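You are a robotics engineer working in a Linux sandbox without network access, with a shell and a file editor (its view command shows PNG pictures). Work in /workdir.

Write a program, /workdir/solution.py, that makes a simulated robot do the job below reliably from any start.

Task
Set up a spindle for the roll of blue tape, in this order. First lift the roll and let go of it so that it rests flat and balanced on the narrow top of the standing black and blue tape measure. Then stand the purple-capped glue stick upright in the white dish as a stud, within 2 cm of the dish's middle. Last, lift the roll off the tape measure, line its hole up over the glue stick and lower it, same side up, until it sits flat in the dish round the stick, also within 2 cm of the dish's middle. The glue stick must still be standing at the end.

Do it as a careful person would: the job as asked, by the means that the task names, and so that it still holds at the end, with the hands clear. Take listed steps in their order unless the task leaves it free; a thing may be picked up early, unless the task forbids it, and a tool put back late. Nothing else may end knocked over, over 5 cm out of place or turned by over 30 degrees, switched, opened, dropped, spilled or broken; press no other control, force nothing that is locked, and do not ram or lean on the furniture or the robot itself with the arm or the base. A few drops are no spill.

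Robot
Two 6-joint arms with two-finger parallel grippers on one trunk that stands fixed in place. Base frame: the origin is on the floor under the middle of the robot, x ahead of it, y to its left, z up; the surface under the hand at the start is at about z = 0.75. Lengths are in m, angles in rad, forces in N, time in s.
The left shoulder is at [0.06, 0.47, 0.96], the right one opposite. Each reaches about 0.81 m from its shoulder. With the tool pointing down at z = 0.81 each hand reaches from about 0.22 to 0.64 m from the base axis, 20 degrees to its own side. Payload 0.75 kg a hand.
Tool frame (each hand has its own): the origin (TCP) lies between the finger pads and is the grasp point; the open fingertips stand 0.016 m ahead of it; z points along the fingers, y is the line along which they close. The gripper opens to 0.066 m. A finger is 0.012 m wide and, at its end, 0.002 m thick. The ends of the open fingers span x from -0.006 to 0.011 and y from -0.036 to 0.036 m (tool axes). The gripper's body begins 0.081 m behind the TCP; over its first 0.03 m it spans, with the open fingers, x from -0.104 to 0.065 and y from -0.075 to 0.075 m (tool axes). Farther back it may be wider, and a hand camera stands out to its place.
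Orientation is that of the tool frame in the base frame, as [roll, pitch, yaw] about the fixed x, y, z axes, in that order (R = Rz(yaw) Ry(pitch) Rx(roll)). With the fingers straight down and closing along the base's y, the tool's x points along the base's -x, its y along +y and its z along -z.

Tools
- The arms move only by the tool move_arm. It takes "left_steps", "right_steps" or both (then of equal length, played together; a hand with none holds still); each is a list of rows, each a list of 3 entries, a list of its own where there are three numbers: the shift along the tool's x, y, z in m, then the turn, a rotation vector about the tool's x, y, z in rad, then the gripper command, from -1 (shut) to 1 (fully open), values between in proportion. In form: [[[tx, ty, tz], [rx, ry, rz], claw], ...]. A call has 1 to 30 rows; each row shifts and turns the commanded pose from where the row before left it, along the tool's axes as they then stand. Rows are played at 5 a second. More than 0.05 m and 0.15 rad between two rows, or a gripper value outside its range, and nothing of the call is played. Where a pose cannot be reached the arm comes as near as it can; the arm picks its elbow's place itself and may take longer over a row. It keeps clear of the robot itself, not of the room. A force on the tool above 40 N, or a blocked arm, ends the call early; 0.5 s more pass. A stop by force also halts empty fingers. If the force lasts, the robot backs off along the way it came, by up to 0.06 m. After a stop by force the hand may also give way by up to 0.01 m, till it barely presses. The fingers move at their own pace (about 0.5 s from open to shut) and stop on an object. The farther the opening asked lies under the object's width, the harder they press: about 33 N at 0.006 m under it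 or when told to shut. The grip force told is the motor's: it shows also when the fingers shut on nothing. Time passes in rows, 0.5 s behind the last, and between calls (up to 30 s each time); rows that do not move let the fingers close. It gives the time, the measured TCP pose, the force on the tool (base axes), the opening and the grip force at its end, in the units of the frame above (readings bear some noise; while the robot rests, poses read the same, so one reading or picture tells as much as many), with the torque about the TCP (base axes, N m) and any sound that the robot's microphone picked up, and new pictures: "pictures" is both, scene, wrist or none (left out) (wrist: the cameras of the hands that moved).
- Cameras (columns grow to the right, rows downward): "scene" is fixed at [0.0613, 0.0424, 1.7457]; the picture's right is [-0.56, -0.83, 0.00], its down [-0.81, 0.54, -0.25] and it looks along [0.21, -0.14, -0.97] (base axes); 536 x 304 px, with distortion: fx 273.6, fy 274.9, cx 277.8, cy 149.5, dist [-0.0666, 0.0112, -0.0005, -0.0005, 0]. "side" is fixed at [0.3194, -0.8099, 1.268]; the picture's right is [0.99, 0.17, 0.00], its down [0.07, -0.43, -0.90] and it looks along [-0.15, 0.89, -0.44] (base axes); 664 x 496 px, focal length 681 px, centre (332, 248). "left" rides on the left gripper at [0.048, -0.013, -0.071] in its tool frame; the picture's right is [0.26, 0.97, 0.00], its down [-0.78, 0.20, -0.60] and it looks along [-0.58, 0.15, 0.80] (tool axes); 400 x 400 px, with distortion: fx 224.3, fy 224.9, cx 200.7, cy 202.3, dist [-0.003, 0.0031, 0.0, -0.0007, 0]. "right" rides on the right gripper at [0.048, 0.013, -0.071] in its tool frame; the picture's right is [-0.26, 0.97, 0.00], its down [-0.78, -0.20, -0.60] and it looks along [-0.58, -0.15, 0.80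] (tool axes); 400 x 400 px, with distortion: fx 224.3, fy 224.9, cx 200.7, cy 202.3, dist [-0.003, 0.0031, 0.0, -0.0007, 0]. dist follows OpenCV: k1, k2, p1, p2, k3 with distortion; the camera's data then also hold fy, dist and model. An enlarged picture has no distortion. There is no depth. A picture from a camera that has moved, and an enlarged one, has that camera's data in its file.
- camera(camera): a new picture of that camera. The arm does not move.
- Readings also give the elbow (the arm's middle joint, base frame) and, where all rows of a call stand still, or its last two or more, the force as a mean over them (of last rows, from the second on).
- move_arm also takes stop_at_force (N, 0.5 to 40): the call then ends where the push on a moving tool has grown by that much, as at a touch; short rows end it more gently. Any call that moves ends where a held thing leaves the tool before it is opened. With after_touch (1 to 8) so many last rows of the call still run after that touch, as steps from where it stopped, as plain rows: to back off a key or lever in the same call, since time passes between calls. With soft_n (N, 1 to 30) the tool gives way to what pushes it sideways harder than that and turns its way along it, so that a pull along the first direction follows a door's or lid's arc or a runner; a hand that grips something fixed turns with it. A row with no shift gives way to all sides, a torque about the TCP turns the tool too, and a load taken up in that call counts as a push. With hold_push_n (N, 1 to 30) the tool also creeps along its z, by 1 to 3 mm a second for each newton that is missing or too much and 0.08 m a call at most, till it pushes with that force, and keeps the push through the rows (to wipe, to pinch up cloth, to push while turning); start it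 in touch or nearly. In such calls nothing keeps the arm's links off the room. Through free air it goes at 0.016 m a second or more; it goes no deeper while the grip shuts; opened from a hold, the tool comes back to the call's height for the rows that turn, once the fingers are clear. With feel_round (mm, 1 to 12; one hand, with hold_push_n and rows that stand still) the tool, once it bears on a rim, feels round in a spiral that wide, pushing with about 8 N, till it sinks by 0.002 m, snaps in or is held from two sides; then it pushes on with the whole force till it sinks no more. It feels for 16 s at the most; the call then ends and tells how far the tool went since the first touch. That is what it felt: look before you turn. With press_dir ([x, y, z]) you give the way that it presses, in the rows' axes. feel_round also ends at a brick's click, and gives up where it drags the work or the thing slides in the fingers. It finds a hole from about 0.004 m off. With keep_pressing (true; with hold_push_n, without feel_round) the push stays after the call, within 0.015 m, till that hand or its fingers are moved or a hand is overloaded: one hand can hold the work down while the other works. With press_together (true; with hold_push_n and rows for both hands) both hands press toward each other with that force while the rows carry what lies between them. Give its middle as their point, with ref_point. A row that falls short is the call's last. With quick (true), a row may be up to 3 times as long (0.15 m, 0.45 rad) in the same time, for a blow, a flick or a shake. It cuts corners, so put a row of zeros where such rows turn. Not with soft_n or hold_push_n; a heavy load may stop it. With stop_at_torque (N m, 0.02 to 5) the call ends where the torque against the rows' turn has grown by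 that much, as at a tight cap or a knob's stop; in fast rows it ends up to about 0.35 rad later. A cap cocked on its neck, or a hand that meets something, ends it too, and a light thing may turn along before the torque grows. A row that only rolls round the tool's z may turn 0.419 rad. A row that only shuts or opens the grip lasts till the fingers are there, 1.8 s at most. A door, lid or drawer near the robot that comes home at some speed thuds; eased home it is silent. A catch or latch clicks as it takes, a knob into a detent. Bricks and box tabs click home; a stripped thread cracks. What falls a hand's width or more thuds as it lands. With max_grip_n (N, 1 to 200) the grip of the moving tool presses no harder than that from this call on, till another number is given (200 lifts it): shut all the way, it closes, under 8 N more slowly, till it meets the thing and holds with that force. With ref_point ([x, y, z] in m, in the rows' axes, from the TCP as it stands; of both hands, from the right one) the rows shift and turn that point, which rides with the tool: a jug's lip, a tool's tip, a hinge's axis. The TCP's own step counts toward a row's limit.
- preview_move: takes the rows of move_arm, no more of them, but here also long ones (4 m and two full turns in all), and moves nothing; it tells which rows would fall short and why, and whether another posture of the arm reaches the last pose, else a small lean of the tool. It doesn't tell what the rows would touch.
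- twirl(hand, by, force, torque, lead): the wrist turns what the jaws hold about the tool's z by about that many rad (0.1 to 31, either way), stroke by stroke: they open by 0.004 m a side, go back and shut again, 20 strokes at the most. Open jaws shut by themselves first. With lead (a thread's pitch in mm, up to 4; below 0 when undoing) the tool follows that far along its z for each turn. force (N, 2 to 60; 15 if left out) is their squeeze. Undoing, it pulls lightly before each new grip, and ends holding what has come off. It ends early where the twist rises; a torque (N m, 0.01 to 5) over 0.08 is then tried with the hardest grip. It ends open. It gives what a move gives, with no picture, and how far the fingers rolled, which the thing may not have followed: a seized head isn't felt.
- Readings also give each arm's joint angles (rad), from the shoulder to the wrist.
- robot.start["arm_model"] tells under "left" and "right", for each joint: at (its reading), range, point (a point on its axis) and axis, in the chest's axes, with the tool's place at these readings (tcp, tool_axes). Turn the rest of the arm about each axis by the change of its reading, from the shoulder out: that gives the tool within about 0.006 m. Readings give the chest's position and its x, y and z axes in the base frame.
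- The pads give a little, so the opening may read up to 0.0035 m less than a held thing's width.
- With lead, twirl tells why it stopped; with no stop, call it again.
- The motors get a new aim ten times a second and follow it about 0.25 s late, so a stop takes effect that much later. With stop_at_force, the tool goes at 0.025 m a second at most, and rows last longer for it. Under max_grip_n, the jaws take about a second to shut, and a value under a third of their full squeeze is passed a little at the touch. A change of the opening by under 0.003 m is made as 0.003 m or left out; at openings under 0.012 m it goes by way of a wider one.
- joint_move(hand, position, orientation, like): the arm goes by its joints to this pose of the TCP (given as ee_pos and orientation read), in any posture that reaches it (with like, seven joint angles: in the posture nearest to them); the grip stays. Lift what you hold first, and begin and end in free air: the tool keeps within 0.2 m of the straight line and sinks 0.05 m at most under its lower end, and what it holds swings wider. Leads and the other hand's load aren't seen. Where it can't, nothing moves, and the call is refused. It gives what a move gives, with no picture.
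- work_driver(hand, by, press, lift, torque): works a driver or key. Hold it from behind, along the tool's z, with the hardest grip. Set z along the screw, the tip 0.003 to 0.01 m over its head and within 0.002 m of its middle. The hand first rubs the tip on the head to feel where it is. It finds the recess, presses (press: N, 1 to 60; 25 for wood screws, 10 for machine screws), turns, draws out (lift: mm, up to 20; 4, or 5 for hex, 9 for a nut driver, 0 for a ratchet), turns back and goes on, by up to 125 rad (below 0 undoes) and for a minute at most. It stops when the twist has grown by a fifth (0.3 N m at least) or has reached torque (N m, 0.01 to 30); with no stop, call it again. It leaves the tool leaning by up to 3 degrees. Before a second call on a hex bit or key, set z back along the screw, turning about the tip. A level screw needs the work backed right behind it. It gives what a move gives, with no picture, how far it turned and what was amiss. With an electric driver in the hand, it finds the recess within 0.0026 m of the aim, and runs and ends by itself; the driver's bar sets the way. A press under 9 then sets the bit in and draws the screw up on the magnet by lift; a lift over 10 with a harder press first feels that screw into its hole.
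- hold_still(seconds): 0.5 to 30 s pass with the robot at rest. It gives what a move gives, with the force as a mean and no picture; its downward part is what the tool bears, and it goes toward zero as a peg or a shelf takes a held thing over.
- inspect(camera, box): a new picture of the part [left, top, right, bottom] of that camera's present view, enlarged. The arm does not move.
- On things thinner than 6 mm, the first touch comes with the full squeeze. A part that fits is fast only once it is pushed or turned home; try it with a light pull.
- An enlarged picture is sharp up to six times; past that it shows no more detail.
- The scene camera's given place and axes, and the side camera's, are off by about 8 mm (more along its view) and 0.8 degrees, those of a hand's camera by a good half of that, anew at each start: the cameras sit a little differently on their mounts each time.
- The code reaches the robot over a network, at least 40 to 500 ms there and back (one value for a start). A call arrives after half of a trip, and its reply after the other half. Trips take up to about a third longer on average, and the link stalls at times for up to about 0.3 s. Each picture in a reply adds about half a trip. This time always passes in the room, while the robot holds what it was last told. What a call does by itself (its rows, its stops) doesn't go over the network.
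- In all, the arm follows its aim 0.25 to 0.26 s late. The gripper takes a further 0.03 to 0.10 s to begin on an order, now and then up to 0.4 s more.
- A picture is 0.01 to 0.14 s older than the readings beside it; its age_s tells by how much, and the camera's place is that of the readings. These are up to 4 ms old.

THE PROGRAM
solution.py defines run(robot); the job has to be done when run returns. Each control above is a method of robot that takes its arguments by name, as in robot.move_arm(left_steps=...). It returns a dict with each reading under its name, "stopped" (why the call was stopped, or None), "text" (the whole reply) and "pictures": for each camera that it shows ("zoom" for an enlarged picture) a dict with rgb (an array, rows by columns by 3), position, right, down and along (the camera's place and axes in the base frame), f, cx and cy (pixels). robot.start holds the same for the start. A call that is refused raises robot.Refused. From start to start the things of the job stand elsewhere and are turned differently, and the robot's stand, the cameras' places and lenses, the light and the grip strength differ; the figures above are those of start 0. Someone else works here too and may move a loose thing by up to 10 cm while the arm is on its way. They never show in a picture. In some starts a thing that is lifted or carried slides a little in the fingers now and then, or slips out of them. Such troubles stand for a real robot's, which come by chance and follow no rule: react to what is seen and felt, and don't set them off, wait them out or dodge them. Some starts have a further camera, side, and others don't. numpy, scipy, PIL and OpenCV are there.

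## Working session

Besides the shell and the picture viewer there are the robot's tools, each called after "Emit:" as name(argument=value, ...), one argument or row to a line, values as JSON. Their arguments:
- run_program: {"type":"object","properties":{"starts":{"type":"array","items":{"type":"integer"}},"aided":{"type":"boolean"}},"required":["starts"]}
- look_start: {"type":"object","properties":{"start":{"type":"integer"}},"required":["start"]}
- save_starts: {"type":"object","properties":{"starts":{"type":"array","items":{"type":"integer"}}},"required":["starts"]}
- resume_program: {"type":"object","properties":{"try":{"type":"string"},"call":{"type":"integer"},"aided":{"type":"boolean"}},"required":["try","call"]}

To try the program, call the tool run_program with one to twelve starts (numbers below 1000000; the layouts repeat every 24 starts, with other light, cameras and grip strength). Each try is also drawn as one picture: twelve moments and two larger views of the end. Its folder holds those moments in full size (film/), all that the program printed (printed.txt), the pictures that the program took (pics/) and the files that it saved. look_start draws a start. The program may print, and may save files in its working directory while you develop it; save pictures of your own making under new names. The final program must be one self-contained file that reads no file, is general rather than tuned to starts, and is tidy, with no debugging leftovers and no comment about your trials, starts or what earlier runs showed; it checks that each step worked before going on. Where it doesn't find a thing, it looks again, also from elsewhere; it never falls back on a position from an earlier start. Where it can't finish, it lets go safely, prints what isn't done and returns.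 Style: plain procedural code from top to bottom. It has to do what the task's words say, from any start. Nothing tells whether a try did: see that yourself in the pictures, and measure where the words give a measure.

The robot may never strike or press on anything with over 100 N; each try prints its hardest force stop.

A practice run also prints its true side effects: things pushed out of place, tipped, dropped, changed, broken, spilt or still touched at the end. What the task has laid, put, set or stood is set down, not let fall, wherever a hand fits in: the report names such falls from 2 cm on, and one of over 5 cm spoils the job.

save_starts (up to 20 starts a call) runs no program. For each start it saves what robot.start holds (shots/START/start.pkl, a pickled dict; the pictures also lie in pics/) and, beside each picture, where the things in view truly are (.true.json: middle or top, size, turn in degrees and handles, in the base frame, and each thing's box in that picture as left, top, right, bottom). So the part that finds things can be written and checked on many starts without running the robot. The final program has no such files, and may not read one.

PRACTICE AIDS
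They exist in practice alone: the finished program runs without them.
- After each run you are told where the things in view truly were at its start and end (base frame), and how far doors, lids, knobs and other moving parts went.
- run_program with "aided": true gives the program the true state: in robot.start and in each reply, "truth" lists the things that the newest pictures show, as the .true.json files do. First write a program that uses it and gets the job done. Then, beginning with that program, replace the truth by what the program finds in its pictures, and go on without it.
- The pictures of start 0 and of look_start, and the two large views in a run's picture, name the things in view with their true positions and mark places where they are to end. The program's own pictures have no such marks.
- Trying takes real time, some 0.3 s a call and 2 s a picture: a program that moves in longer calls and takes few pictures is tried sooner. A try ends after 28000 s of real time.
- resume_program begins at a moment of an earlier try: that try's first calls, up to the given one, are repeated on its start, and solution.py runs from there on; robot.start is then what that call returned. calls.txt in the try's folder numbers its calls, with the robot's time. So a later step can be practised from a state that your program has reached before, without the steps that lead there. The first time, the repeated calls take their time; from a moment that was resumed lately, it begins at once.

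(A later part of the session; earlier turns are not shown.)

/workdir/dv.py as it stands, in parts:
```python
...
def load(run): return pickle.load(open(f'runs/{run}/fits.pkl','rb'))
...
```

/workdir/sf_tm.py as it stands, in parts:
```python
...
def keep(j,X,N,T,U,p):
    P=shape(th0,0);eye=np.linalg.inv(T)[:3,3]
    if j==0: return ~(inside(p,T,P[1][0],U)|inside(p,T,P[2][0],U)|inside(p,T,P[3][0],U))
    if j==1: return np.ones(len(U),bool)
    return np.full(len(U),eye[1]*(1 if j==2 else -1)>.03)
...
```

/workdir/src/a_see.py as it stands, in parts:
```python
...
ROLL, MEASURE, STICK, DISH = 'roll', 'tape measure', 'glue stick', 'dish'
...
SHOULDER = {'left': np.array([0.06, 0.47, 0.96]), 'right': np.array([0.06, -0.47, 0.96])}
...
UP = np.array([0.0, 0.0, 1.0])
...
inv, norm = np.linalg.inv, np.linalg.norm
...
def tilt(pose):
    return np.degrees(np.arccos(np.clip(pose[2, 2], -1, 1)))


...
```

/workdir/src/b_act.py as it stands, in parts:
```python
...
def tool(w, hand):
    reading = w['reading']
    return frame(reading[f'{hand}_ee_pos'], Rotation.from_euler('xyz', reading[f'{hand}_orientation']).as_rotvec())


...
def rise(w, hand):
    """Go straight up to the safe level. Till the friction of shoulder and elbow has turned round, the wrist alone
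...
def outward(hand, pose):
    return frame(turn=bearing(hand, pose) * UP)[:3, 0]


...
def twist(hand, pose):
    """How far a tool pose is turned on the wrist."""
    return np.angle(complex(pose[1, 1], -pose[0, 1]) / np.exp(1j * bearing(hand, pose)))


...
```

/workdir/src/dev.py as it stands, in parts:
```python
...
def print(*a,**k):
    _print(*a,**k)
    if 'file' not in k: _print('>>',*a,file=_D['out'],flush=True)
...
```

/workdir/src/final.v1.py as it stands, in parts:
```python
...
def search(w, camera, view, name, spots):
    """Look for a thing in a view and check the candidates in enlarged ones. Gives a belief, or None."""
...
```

Emit:
resume_program(
  try="040_start109",
  call=402,
  aided=true,
)

```text
start 109: the program ran to its end; ended at 524 s after 9 calls; force stops 0; side effects: none; picture: runs/042_start109/film.png
truly, at the start (base frame, m): insulating tape middle [0.488, 0.028, 0.759], turned -3.0 degrees; tape measure middle [0.376, 0.243, 0.783], turned -137.0 degrees; glue stick middle [0.341, -0.33, 0.798], turned 9.0 degrees; trinket dish middle [0.502, -0.162, 0.762], turned -119.0 degrees; spool of fishing line middle [0.415, -0.492, 0.76], turned -90.0 degrees; scale hook middle [0.581, -0.033, 0.757], turned to -0.1 degrees (shut -100.0, open 100.0); battery lid middle [0.65, -0.035, 0.778], turned to -0.0 degrees (shut 0.0, open 120.0)
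truly, at the end (base frame, m): insulating tape middle [0.373, 0.243, 0.826], turned -141.0 degrees; tape measure middle [0.376, 0.243, 0.783], turned -137.0 degrees; glue stick middle [0.341, -0.33, 0.798], turned 9.0 degrees; trinket dish middle [0.502, -0.162, 0.762], turned -119.0 degrees; treble hook middle [0.65, 0.196, 0.757], turned 170.0 degrees; spool of fishing line middle [0.415, -0.492, 0.76], turned -90.0 degrees; treble hook middle [0.658, 0.146, 0.757], turned 175.0 degrees; shad lure middle [0.684, 0.181, 0.757], turned -99.0 degrees; scale hook middle [0.581, -0.033, 0.757], turned to -0.1 degrees (shut -100.0, open 100.0); small link pack middle [0.717, 0.115, 0.754], turned -77.0 degrees; battery lid middle [0.65, -0.035, 0.778], turned to -0.0 degrees (shut 0.0, open 120.0); earphone lead middle [0.742, 0.376, 0.751]; charging cord middle [0.66, 0.515, 0.755]; link pack lid middle [0.753, 0.121, 0.76], turned to -0.0 degrees (shut 0.0, open 170.0); perch lure middle [0.771, 0.266, 0.757], turned -81.0 degrees; treble hook middle [0.779, 0.201, 0.758], turned -88.0 degrees
truly, parts that move: scale hook turns from -100 (shut) to 100 (open) degrees: -0.1 at the start, -0.1 to -0.1 on the way, -0.1 at the end; battery lid turns from 0 (shut) to 120 (open) degrees: -0 at the start, -0 to -0 on the way, -0 at the end; link pack lid turns from 0 (shut) to 170 (open) degrees: -0 at the start, -0 to -0 on the way, -0 at the end; scale power button slides from 0 (shut) to 2 (open) mm: -0 at the start, -0 to -0 on the way, -0 at the end; scale zero button slides from 0 (shut) to 2 (open) mm: -0 at the start, -0 to -0 on the way, -0 at the end; scale unit button slides from 0 (shut) to 2 (open) mm: -0 at the start, -0 to -0 on the way, -0 at the end; lamp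 shade turns from -35 (shut) to 50 (open) degrees: -0 at the start, -0 to -0 on the way, -0 at the end
start [374.9 241.6 842.2] 58.7 [-2.1, 1.7, 15.5] [('insula', [0.373, 0.242, 0.826], 2), ('tape m', [0.376, 0.243, 0.784], 0)]
-1 12 [375.6 241.1 841.8] 59.0 [-0.1, -0.1, 14.5] [('insula', [0.374, 0.242, 0.826], 2), ('tape m', [0.376, 0.243, 0.784], 0)]
-1 4 [375.  241.5 838.6] 59.5 [-0.2, -0.3, 9.4] [('insula', [0.373, 0.243, 0.826], 3), ('tape m', [0.376, 0.243, 0.783], 1)]
1 4 [375.1 241.7 838.6] 66.0 [-0.8, 2.1, 0.8] [('insula', [0.373, 0.243, 0.826], 3), ('tape m', [0.376, 0.243, 0.783], 1)]
wait [375.2 241.5 838.7] 66.0 [-1.0, 1.9, -0.6] [('insula', [0.373, 0.243, 0.826], 3), ('tape m', [0.376, 0.243, 0.783], 1)]
```

```bash
cd /workdir && cat > an_m.py <<'E'
import pickle,glob,numpy as np,sys
exec(open('src/a_see.py').read());exec(open('src/b_act.py').read())
np.set_printoptions(precision=1,suppress=True,linewidth=200)
rows=[];keep=[]
for f in sorted(sum([glob.glob(p+'/fits.pkl') for p in sys.argv[1:]],[])):
    L=pickle.load(open(f,'rb'));g=None;seq=[];gl=None
    for l in L:
        if l['who']=='check_grasp' and l['name']==ROLL and l['share']>.55: g=l['post'][1];gl=l
        if l['who']=='follow' and l['name']==MEASURE and g is not None:
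            t=l['truth'];a,b=t['insulating tape'],t['tape measure']
            if a['call']==b['call']==l['call'] and l['view']['base'][2,3]<.9 and l['share']>.55:
                B=l['view']['base'];est=(B@l['post'][0]@g)[:3,3]-l['post'][1][:3,3];tru=np.array(a['centre'])-b['centre']
                if norm(tru[:2])<.012: seq.append((tru-est,tru,B,b['yaw'],l,gl))
        if l['who']=='confirm' and seq:
            B=seq[-1][2];hand='left' if l['view']['mount'][1,3]<0 else 'right';o=outward(hand,B);y=np.radians(seq[-1][3]);X=np.array([np.cos(y),np.sin(y),0]);Y=np.cross(UP,X)
            e=np.mean([s[0] for s in seq[-3:]],0)*1e3;t=l['truth'];fin=(np.array(t['insulating tape']['centre'])-t['tape measure']['centre'])*1e3
            s=np.sign(Y@o)
            rows.append((f.split('/')[1][:3]+f.split('start')[1].split('/')[0].rjust(4),e@o,e@np.cross(UP,o),e@X,s*e@Y,s*seq[-1][1]@Y*1e3,fin@X,s*fin@Y,t['insulating tape']['tilt'],np.degrees(np.arccos(abs(Y@o))),s,180-tilt(B),e[2]))
            keep.append((rows[-1],[(x[4],x[5]) for x in seq],l))
            seq=[]
pickle.dump(keep,open('v/meas.pkl','wb'))
print('run      eRad eTan | eX eYout | lastYout | finX finYout tilt | angle side lean ez')
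for r in sorted(rows,key=lambda r:r[9]): print(r[0],'%.1f %.1f | %.1f %.1f | %.1f | %.1f %.1f %d | %.0f %d %.0f %.1f'%r[1:])
A=np.array([r[1:] for r in rows]);print(len(A),'mean',A.mean(0),'\nstd',A.std(0))
E
python3 an_m.py 'runs/027*' 'runs/036*' 'runs/037*'
```

```text
run      eRad eTan | eX eYout | lastYout | finX finYout tilt | angle side lean ez
036  78 0.5 0.3 | 0.4 0.4 | 1.3 | 2.2 0.6 0 | 7 -1 1 1.7
037  78 0.3 0.2 | 0.3 0.2 | -0.1 | 0.7 -0.8 1 | 7 -1 1 2.0
036  81 -0.4 0.1 | 0.1 -0.4 | -0.1 | 2.6 -1.4 2 | 8 -1 2 1.9
037  81 0.2 0.5 | 0.4 0.2 | -0.1 | 2.6 -1.4 2 | 8 -1 2 1.7
037  76 -0.2 0.4 | 0.4 -0.2 | -0.4 | 2.2 0.6 0 | 10 -1 26 1.7
036  76 -0.3 0.3 | 0.4 -0.2 | 0.8 | 1.2 0.8 0 | 10 -1 25 1.7
037  85 -1.5 -0.2 | 0.4 -1.4 | -2.7 | 2.9 -1.3 2 | 11 1 26 1.9
027  61 -1.6 0.0 | 0.3 -1.6 | -1.3 | 2.9 -1.3 1 | 11 1 32 1.4
036  85 -1.8 0.0 | 0.3 -1.7 | -2.8 | 3.7 -3.4 4 | 11 1 26 1.6
037  82 -1.3 -0.6 | 1.0 -1.1 | -2.2 | 2.9 -0.9 2 | 15 1 16 1.3
036  82 -1.6 -0.2 | 0.7 -1.5 | -1.5 | 2.4 -2.7 3 | 18 1 21 1.8
027  72 -1.2 -0.1 | 0.5 -1.1 | -2.2 | 1.8 -0.8 1 | 21 1 10 1.8
036  84 -1.6 -0.8 | 0.1 -1.7 | -2.5 | 4.1 -2.9 3 | 25 1 28 1.8
037  84 -0.9 -1.3 | 0.8 -1.3 | -2.2 | 2.8 -2.2 3 | 25 1 8 1.3
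037  77 -1.7 -0.1 | 0.8 -1.4 | -2.8 | 2.1 -0.7 1 | 25 1 1 2.3
036  77 -1.8 0.4 | 0.4 -1.8 | -2.1 | 2.1 -2.1 2 | 25 1 1 2.3
037  83 -1.2 -0.1 | 0.6 -1.0 | -3.6 | 4.1 -8.2 7 | 25 1 26 1.3
027  59 -2.0 -0.5 | 1.3 -1.6 | -1.9 | 3.4 -2.9 4 | 26 1 7 2.5
036  83 -1.2 -0.0 | 0.6 -1.1 | -1.7 | 2.4 -6.8 6 | 26 1 8 1.6
036  83 -1.0 -0.5 | 0.9 -0.7 | -0.7 | 3.6 -1.9 4 | 26 1 7 1.8
037  83 -0.3 -0.1 | 0.2 -0.2 | -1.5 | 2.9 -0.7 2 | 27 1 7 1.6
027  70 -0.9 -1.1 | 0.5 -1.3 | -2.3 | 2.9 -1.3 2 | 31 1 23 1.6
037  75 1.0 0.7 | 1.1 0.5 | -0.5 | -1.0 -0.2 4 | 33 -1 26 1.4
036  75 0.8 0.6 | 0.9 0.3 | -0.5 | 2.2 -0.5 1 | 33 -1 29 1.1
027  71 0.1 -0.0 | 0.0 0.1 | 0.0 | 0.1 -1.0 2 | 39 -1 5 1.9
027  69 -1.4 0.6 | 0.5 -1.4 | -0.8 | 2.1 -1.9 2 | 43 1 7 1.7
036  79 0.2 -0.0 | -0.1 0.1 | -1.1 | 2.0 -1.0 2 | 44 -1 15 1.6
037  79 -0.3 0.7 | 0.7 0.3 | -0.0 | 3.0 -0.1 0 | 44 -1 10 1.6
027  73 -0.3 -0.2 | -0.3 -0.1 | 1.0 | 1.0 0.0 0 | 45 -1 8 1.9
027  49 -0.6 -0.8 | -1.0 0.1 | -1.0 | 1.0 0.0 1 | 46 -1 25 1.7
036  80 1.0 -0.6 | 0.6 0.9 | 0.6 | 0.4 2.0 1 | 65 -1 9 1.7
037  80 0.7 -0.7 | 0.3 0.9 | 1.3 | 2.2 0.6 0 | 65 -1 3 0.3
027  68 -1.2 0.9 | 0.8 -1.3 | -1.2 | 3.2 -0.2 2 | 70 1 4 2.1
036  86 -0.6 -1.5 | -0.0 -1.6 | -1.8 | 1.8 -0.8 1 | 71 1 4 2.2
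037  86 -0.7 -1.2 | -0.2 -1.4 | -0.8 | 1.8 -0.8 1 | 71 1 3 2.2
027  74 -0.6 0.4 | 0.7 0.3 | 0.3 | 2.0 1.0 1 | 80 -1 19 1.6
36 mean [-0.7 -0.1  0.4 -0.6 -1.   2.2 -1.3  1.9 31.9  0.1 13.1  1.7] 
std [ 0.8  0.6  0.4  0.8  1.3  1.1  1.9  1.6 20.7  1.  10.1  0.4]
```

```bash
cd /workdir && python3 - <<'E'
import re,glob,numpy as np
E=[];R=[]
for f in sorted(glob.glob('runs/027*/dev.txt')+glob.glob('runs/03[67]*/dev.txt')):
    L=open(f).read().split('\n')
    for i,l in enumerate(L):
        if 'put on tape measure' in l:
            j=max(k for k in range(i) if L[k].startswith('>> touch'))
            k=max(k for k in range(j) if L[k].startswith('c'))
            g=lambda s,key:np.array(re.search(key+r' \[([^\]]*)\]',s)[1].split(),float)
            e=g(L[k],'err');p=g(L[k],'at');sh=np.array([60,470 if ' l at' in L[k] else -470]);o=p[:2]-sh;o/=np.linalg.norm(o);t=np.array([-o[1],o[0]])
            rs=[g(x,'at')-p for x in L[j+1:i] if ' rise ' in x];rs=[r for r in rs if r[2]<15]
            rad=[r[:2]@o for r in rs];tan=[r[:2]@t for r in rs]
            E.append((*e,rad[0],min(rad),max(rad),min(tan),max(tan),rs[0][2]))
np.set_printoptions(precision=2,suppress=True,linewidth=200);E=np.array(E)
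print('last err rad tan z | first rise rad, min rad, max rad, min tan, max tan, z');print(len(E),E.mean(0),'\n',E.std(0),'\n',E.min(0),'\n',E.max(0))
E
cat > solution.py <<'E'
import numpy as np
def run(robot):
    r=robot.start
    c=robot.camera(camera='left');t=c.get('truth');t=t.get('things') if isinstance(t,dict) else t
    print(np.round(np.array(r['left_ee_pos'])*1e3,1),round(r['left_finger_gap']*1e3,1),r['left_wrist_force'],[(x['name'][:6],x['centre'],x.get('tilt')) for x in t if x['name'] in('insulating tape','tape measure')])
E
```

```text
last err rad tan z | first rise rad, min rad, max rad, min tan, max tan, z
36 [-0.01 -0.02  0.91 -0.56 -1.5   1.14 -0.92  0.62 -1.18] 
 [0.33 0.33 0.81 0.91 0.72 0.96 0.64 0.63 0.57] 
 [-0.6  -0.5  -0.4  -2.05 -3.26 -0.98 -2.48 -1.44 -2.7 ] 
 [ 0.6   0.6   4.4   1.22 -0.22  2.92  0.04  1.86  0.  ]
```

Emit:
resume_program(
  try="040_start109",
  call=405,
  aided=true,
)

```text
start 109: the program ran to its end; ended at 518 s after 1 calls; force stops 0; side effects: none; picture: runs/043_start109/film.png
truly, at the start (base frame, m): insulating tape middle [0.488, 0.028, 0.759], turned -3.0 degrees; tape measure middle [0.376, 0.243, 0.783], turned -137.0 degrees; glue stick middle [0.341, -0.33, 0.798], turned 9.0 degrees; trinket dish middle [0.502, -0.162, 0.762], turned -119.0 degrees; spool of fishing line middle [0.415, -0.492, 0.76], turned -90.0 degrees; scale hook middle [0.581, -0.033, 0.757], turned to -0.1 degrees (shut -100.0, open 100.0); battery lid middle [0.65, -0.035, 0.778], turned to -0.0 degrees (shut 0.0, open 120.0)
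truly, at the end (base frame, m): insulating tape middle [0.373, 0.243, 0.826], turned -141.0 degrees; tape measure middle [0.376, 0.243, 0.783], turned -137.0 degrees; glue stick middle [0.341, -0.33, 0.798], turned 9.0 degrees; trinket dish middle [0.502, -0.162, 0.762], turned -119.0 degrees; spool of fishing line middle [0.415, -0.492, 0.76], turned -90.0 degrees; treble hook middle [0.658, 0.146, 0.757], turned 175.0 degrees; shad lure middle [0.684, 0.181, 0.757], turned -99.0 degrees; scale hook middle [0.581, -0.033, 0.757], turned to -0.1 degrees (shut -100.0, open 100.0); small link pack middle [0.717, 0.115, 0.754], turned -77.0 degrees; battery lid middle [0.65, -0.035, 0.778], turned to -0.0 degrees (shut 0.0, open 120.0); earphone lead middle [0.742, 0.376, 0.751]; charging cord middle [0.66, 0.515, 0.755]; link pack lid middle [0.753, 0.121, 0.76], turned to -0.0 degrees (shut 0.0, open 170.0); perch lure middle [0.771, 0.266, 0.757], turned -81.0 degrees; treble hook middle [0.779, 0.201, 0.758], turned -88.0 degrees; scale power button middle [0.698, -0.018, 0.78], slid to -0.0 (shut 0.0, open 0.002)
truly, parts that move: scale hook turns from -100 (shut) to 100 (open) degrees: -0.1 at the start, -0.1 to -0.1 on the way, -0.1 at the end; battery lid turns from 0 (shut) to 120 (open) degrees: -0 at the start, -0 to -0 on the way, -0 at the end; link pack lid turns from 0 (shut) to 170 (open) degrees: -0 at the start, -0 to -0 on the way, -0 at the end; scale power button slides from 0 (shut) to 2 (open) mm: -0 at the start, -0 to -0 on the way, -0 at the end; scale zero button slides from 0 (shut) to 2 (open) mm: -0 at the start, -0 to -0 on the way, -0 at the end
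[375.2 241.8 838.9] 66.0 [-0.9, 1.5, 0.3] [('insula', [0.373, 0.243, 0.826], 3), ('tape m', [0.376, 0.243, 0.783], 1)]
```

```bash
cd /workdir && (cat src/a_see.py src/b_act.py | grep -v '^ *_p(f'; cat <<'E'


def run(robot):
    w=dict(robot=robot,reading=robot.start,claw=dict.fromkeys(SHOULDER,1),bend={},pose={},held=None,friction=[6.0])
    global move
    m=move;T0=tool(w,'left');o=outward('left',T0);H=np.array([o,np.cross(UP,o),UP])
    np.set_printoptions(precision=1,suppress=True)
    print('twist',np.degrees(twist('left',T0)),'tool y',H@T0[:3,1])
    def move(w,hand,*a,**k):
        r=m(w,hand,*a,**k);d=H@(tool(w,hand)-T0)[:3,3]*1e3
        if d[2]<25:
            c=robot.camera(camera='left');t=c.get('truth');t=t.get('things') if isinstance(t,dict) else t
            print(d,[(x['centre'],x.get('tilt')) for x in t if x['name']=='insulating tape'])
        return r
    rise(w,'left')
E
) > solution.py
```

```text
(no output)
```

Emit:
resume_program(
  try="040_start109",
  call=405,
  aided=true,
)

```text
start 109: the program ran to its end; ended at 542 s after 30 calls; force stops 0; side effects: none; picture: runs/044_start109/film.png
truly, at the start (base frame, m): insulating tape middle [0.488, 0.028, 0.759], turned -3.0 degrees; tape measure middle [0.376, 0.243, 0.783], turned -137.0 degrees; glue stick middle [0.341, -0.33, 0.798], turned 9.0 degrees; trinket dish middle [0.502, -0.162, 0.762], turned -119.0 degrees; spool of fishing line middle [0.415, -0.492, 0.76], turned -90.0 degrees; scale hook middle [0.581, -0.033, 0.757], turned to -0.1 degrees (shut -100.0, open 100.0); battery lid middle [0.65, -0.035, 0.778], turned to -0.0 degrees (shut 0.0, open 120.0)
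truly, at the end (base frame, m): insulating tape middle [0.373, 0.243, 0.826], turned -141.0 degrees; tape measure middle [0.376, 0.243, 0.783], turned -137.0 degrees; glue stick middle [0.341, -0.33, 0.798], turned 9.0 degrees; trinket dish middle [0.502, -0.162, 0.762], turned -119.0 degrees; spool of fishing line middle [0.415, -0.492, 0.76], turned -90.0 degrees; treble hook middle [0.658, 0.146, 0.757], turned 175.0 degrees; shad lure middle [0.684, 0.181, 0.757], turned -99.0 degrees; scale hook middle [0.581, -0.033, 0.757], turned to -0.1 degrees (shut -100.0, open 100.0); small link pack middle [0.717, 0.115, 0.754], turned -77.0 degrees; battery lid middle [0.65, -0.035, 0.778], turned to -0.0 degrees (shut 0.0, open 120.0); earphone lead middle [0.742, 0.376, 0.751]; charging cord middle [0.66, 0.515, 0.755]; link pack lid middle [0.753, 0.121, 0.76], turned to -0.0 degrees (shut 0.0, open 170.0); perch lure middle [0.771, 0.266, 0.757], turned -81.0 degrees; treble hook middle [0.779, 0.201, 0.758], turned -88.0 degrees; scale power button middle [0.698, -0.018, 0.78], slid to -0.0 (shut 0.0, open 0.002)
truly, parts that move: scale hook turns from -100 (shut) to 100 (open) degrees: -0.1 at the start, -0.1 to -0.1 on the way, -0.1 at the end; battery lid turns from 0 (shut) to 120 (open) degrees: -0 at the start, -0 to -0 on the way, -0 at the end; link pack lid turns from 0 (shut) to 170 (open) degrees: -0 at the start, -0 to -0 on the way, -0 at the end; scale power button slides from 0 (shut) to 2 (open) mm: -0 at the start, -0 to -0 on the way, -0 at the end; scale zero button slides from 0 (shut) to 2 (open) mm: -0 at the start, -0 to -0 on the way, -0 at the end
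twist 0.6538600225179484 tool y [-0.  1. -0.]
[-0.5  0.1 -0.4] [([0.373, 0.243, 0.826], 3)]
[-0.7  0.1 -0.9] [([0.373, 0.243, 0.826], 3)]
[-0.2 -0.  -0.8] [([0.373, 0.243, 0.826], 3)]
[-0.6 -0.1 -0.8] [([0.373, 0.243, 0.826], 3)]
[-0.3  0.1 -0.6] [([0.373, 0.243, 0.826], 3)]
[-0.8  0.1 -0.4] [([0.373, 0.243, 0.826], 3)]
[0.4 0.3 0.7] [([0.373, 0.243, 0.826], 3)]
[0.8 0.4 1.5] [([0.373, 0.243, 0.826], 3)]
[0.9 0.3 4.5] [([0.373, 0.243, 0.826], 3)]
[ 1.2 -0.3  8.2] [([0.373, 0.243, 0.826], 3)]
[-0.2 -0.9  9.9] [([0.373, 0.243, 0.826], 3)]
[-0.2 -0.9 11. ] [([0.373, 0.243, 0.826], 3)]
[ 0.4 -0.2 13.9] [([0.373, 0.243, 0.826], 3)]
[ 0.6 -0.3 17.2] [([0.373, 0.243, 0.826], 3)]
```

```bash
cd /workdir && ls && cat mk.sh && wc -l src/*.py && ls runs | tail -10
```

```text
an2.py
an3.py
an4.py
an5.py
an_d.py
an_m.py
calref.py
dv.py
e1.py
ed.py
exp1.py
exp2.py
exp3.py
exp4.py
explib.py
flap.py
kin.py
lg.sh
lgw.sh
mk.sh
mkdrop.sh
mont.py
pics
pl.py
reach.py
refit.py
relbias.py
relbias2.py
runs
seatstat.py
sf_dish.py
sf_fing.py
sf_roll.py
sf_stick.py
sf_tm.py
shapefit.py
shots
show.py
slides.py
solution.py
src
start0
sumup.py
t1.py
t10.py
t11.py
t12.py
t13.py
t2.py
t3.py
t4.py
t5.py
t6.py
t7.py
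t8.py
t9.py
t_hand.py
tab.py
tmba.py
tmbias.py
tmviews.pkl
tmviews.py
up.py
v
vis0.py
wind.pkl
wind.py
wind2.py
wind3.py
wind4.py
wind5.py
#!/bin/bash
cd /workdir; if [ "$1" = final ]; then cat src/a_see.py src/b_act.py | grep -v '^ *_p(f' > solution.py; else cat src/a_see.py src/b_act.py src/dev.py > solution.py; fi
python3 -c "import ast;ast.parse(open('solution.py').read())"
   330 src/a_see.py
   676 src/b_act.py
    70 src/dev.py
    28 src/droptest.py
  1002 src/final.v1.py
    15 src/fliptest.py
    20 src/probe.py
    12 src/probe2.py
    29 src/probe3.py
  2182 total
040_start106
040_start107
040_start108
040_start109
040_start110
040_start111
041_start109
042_start109
043_start109
044_start109
```

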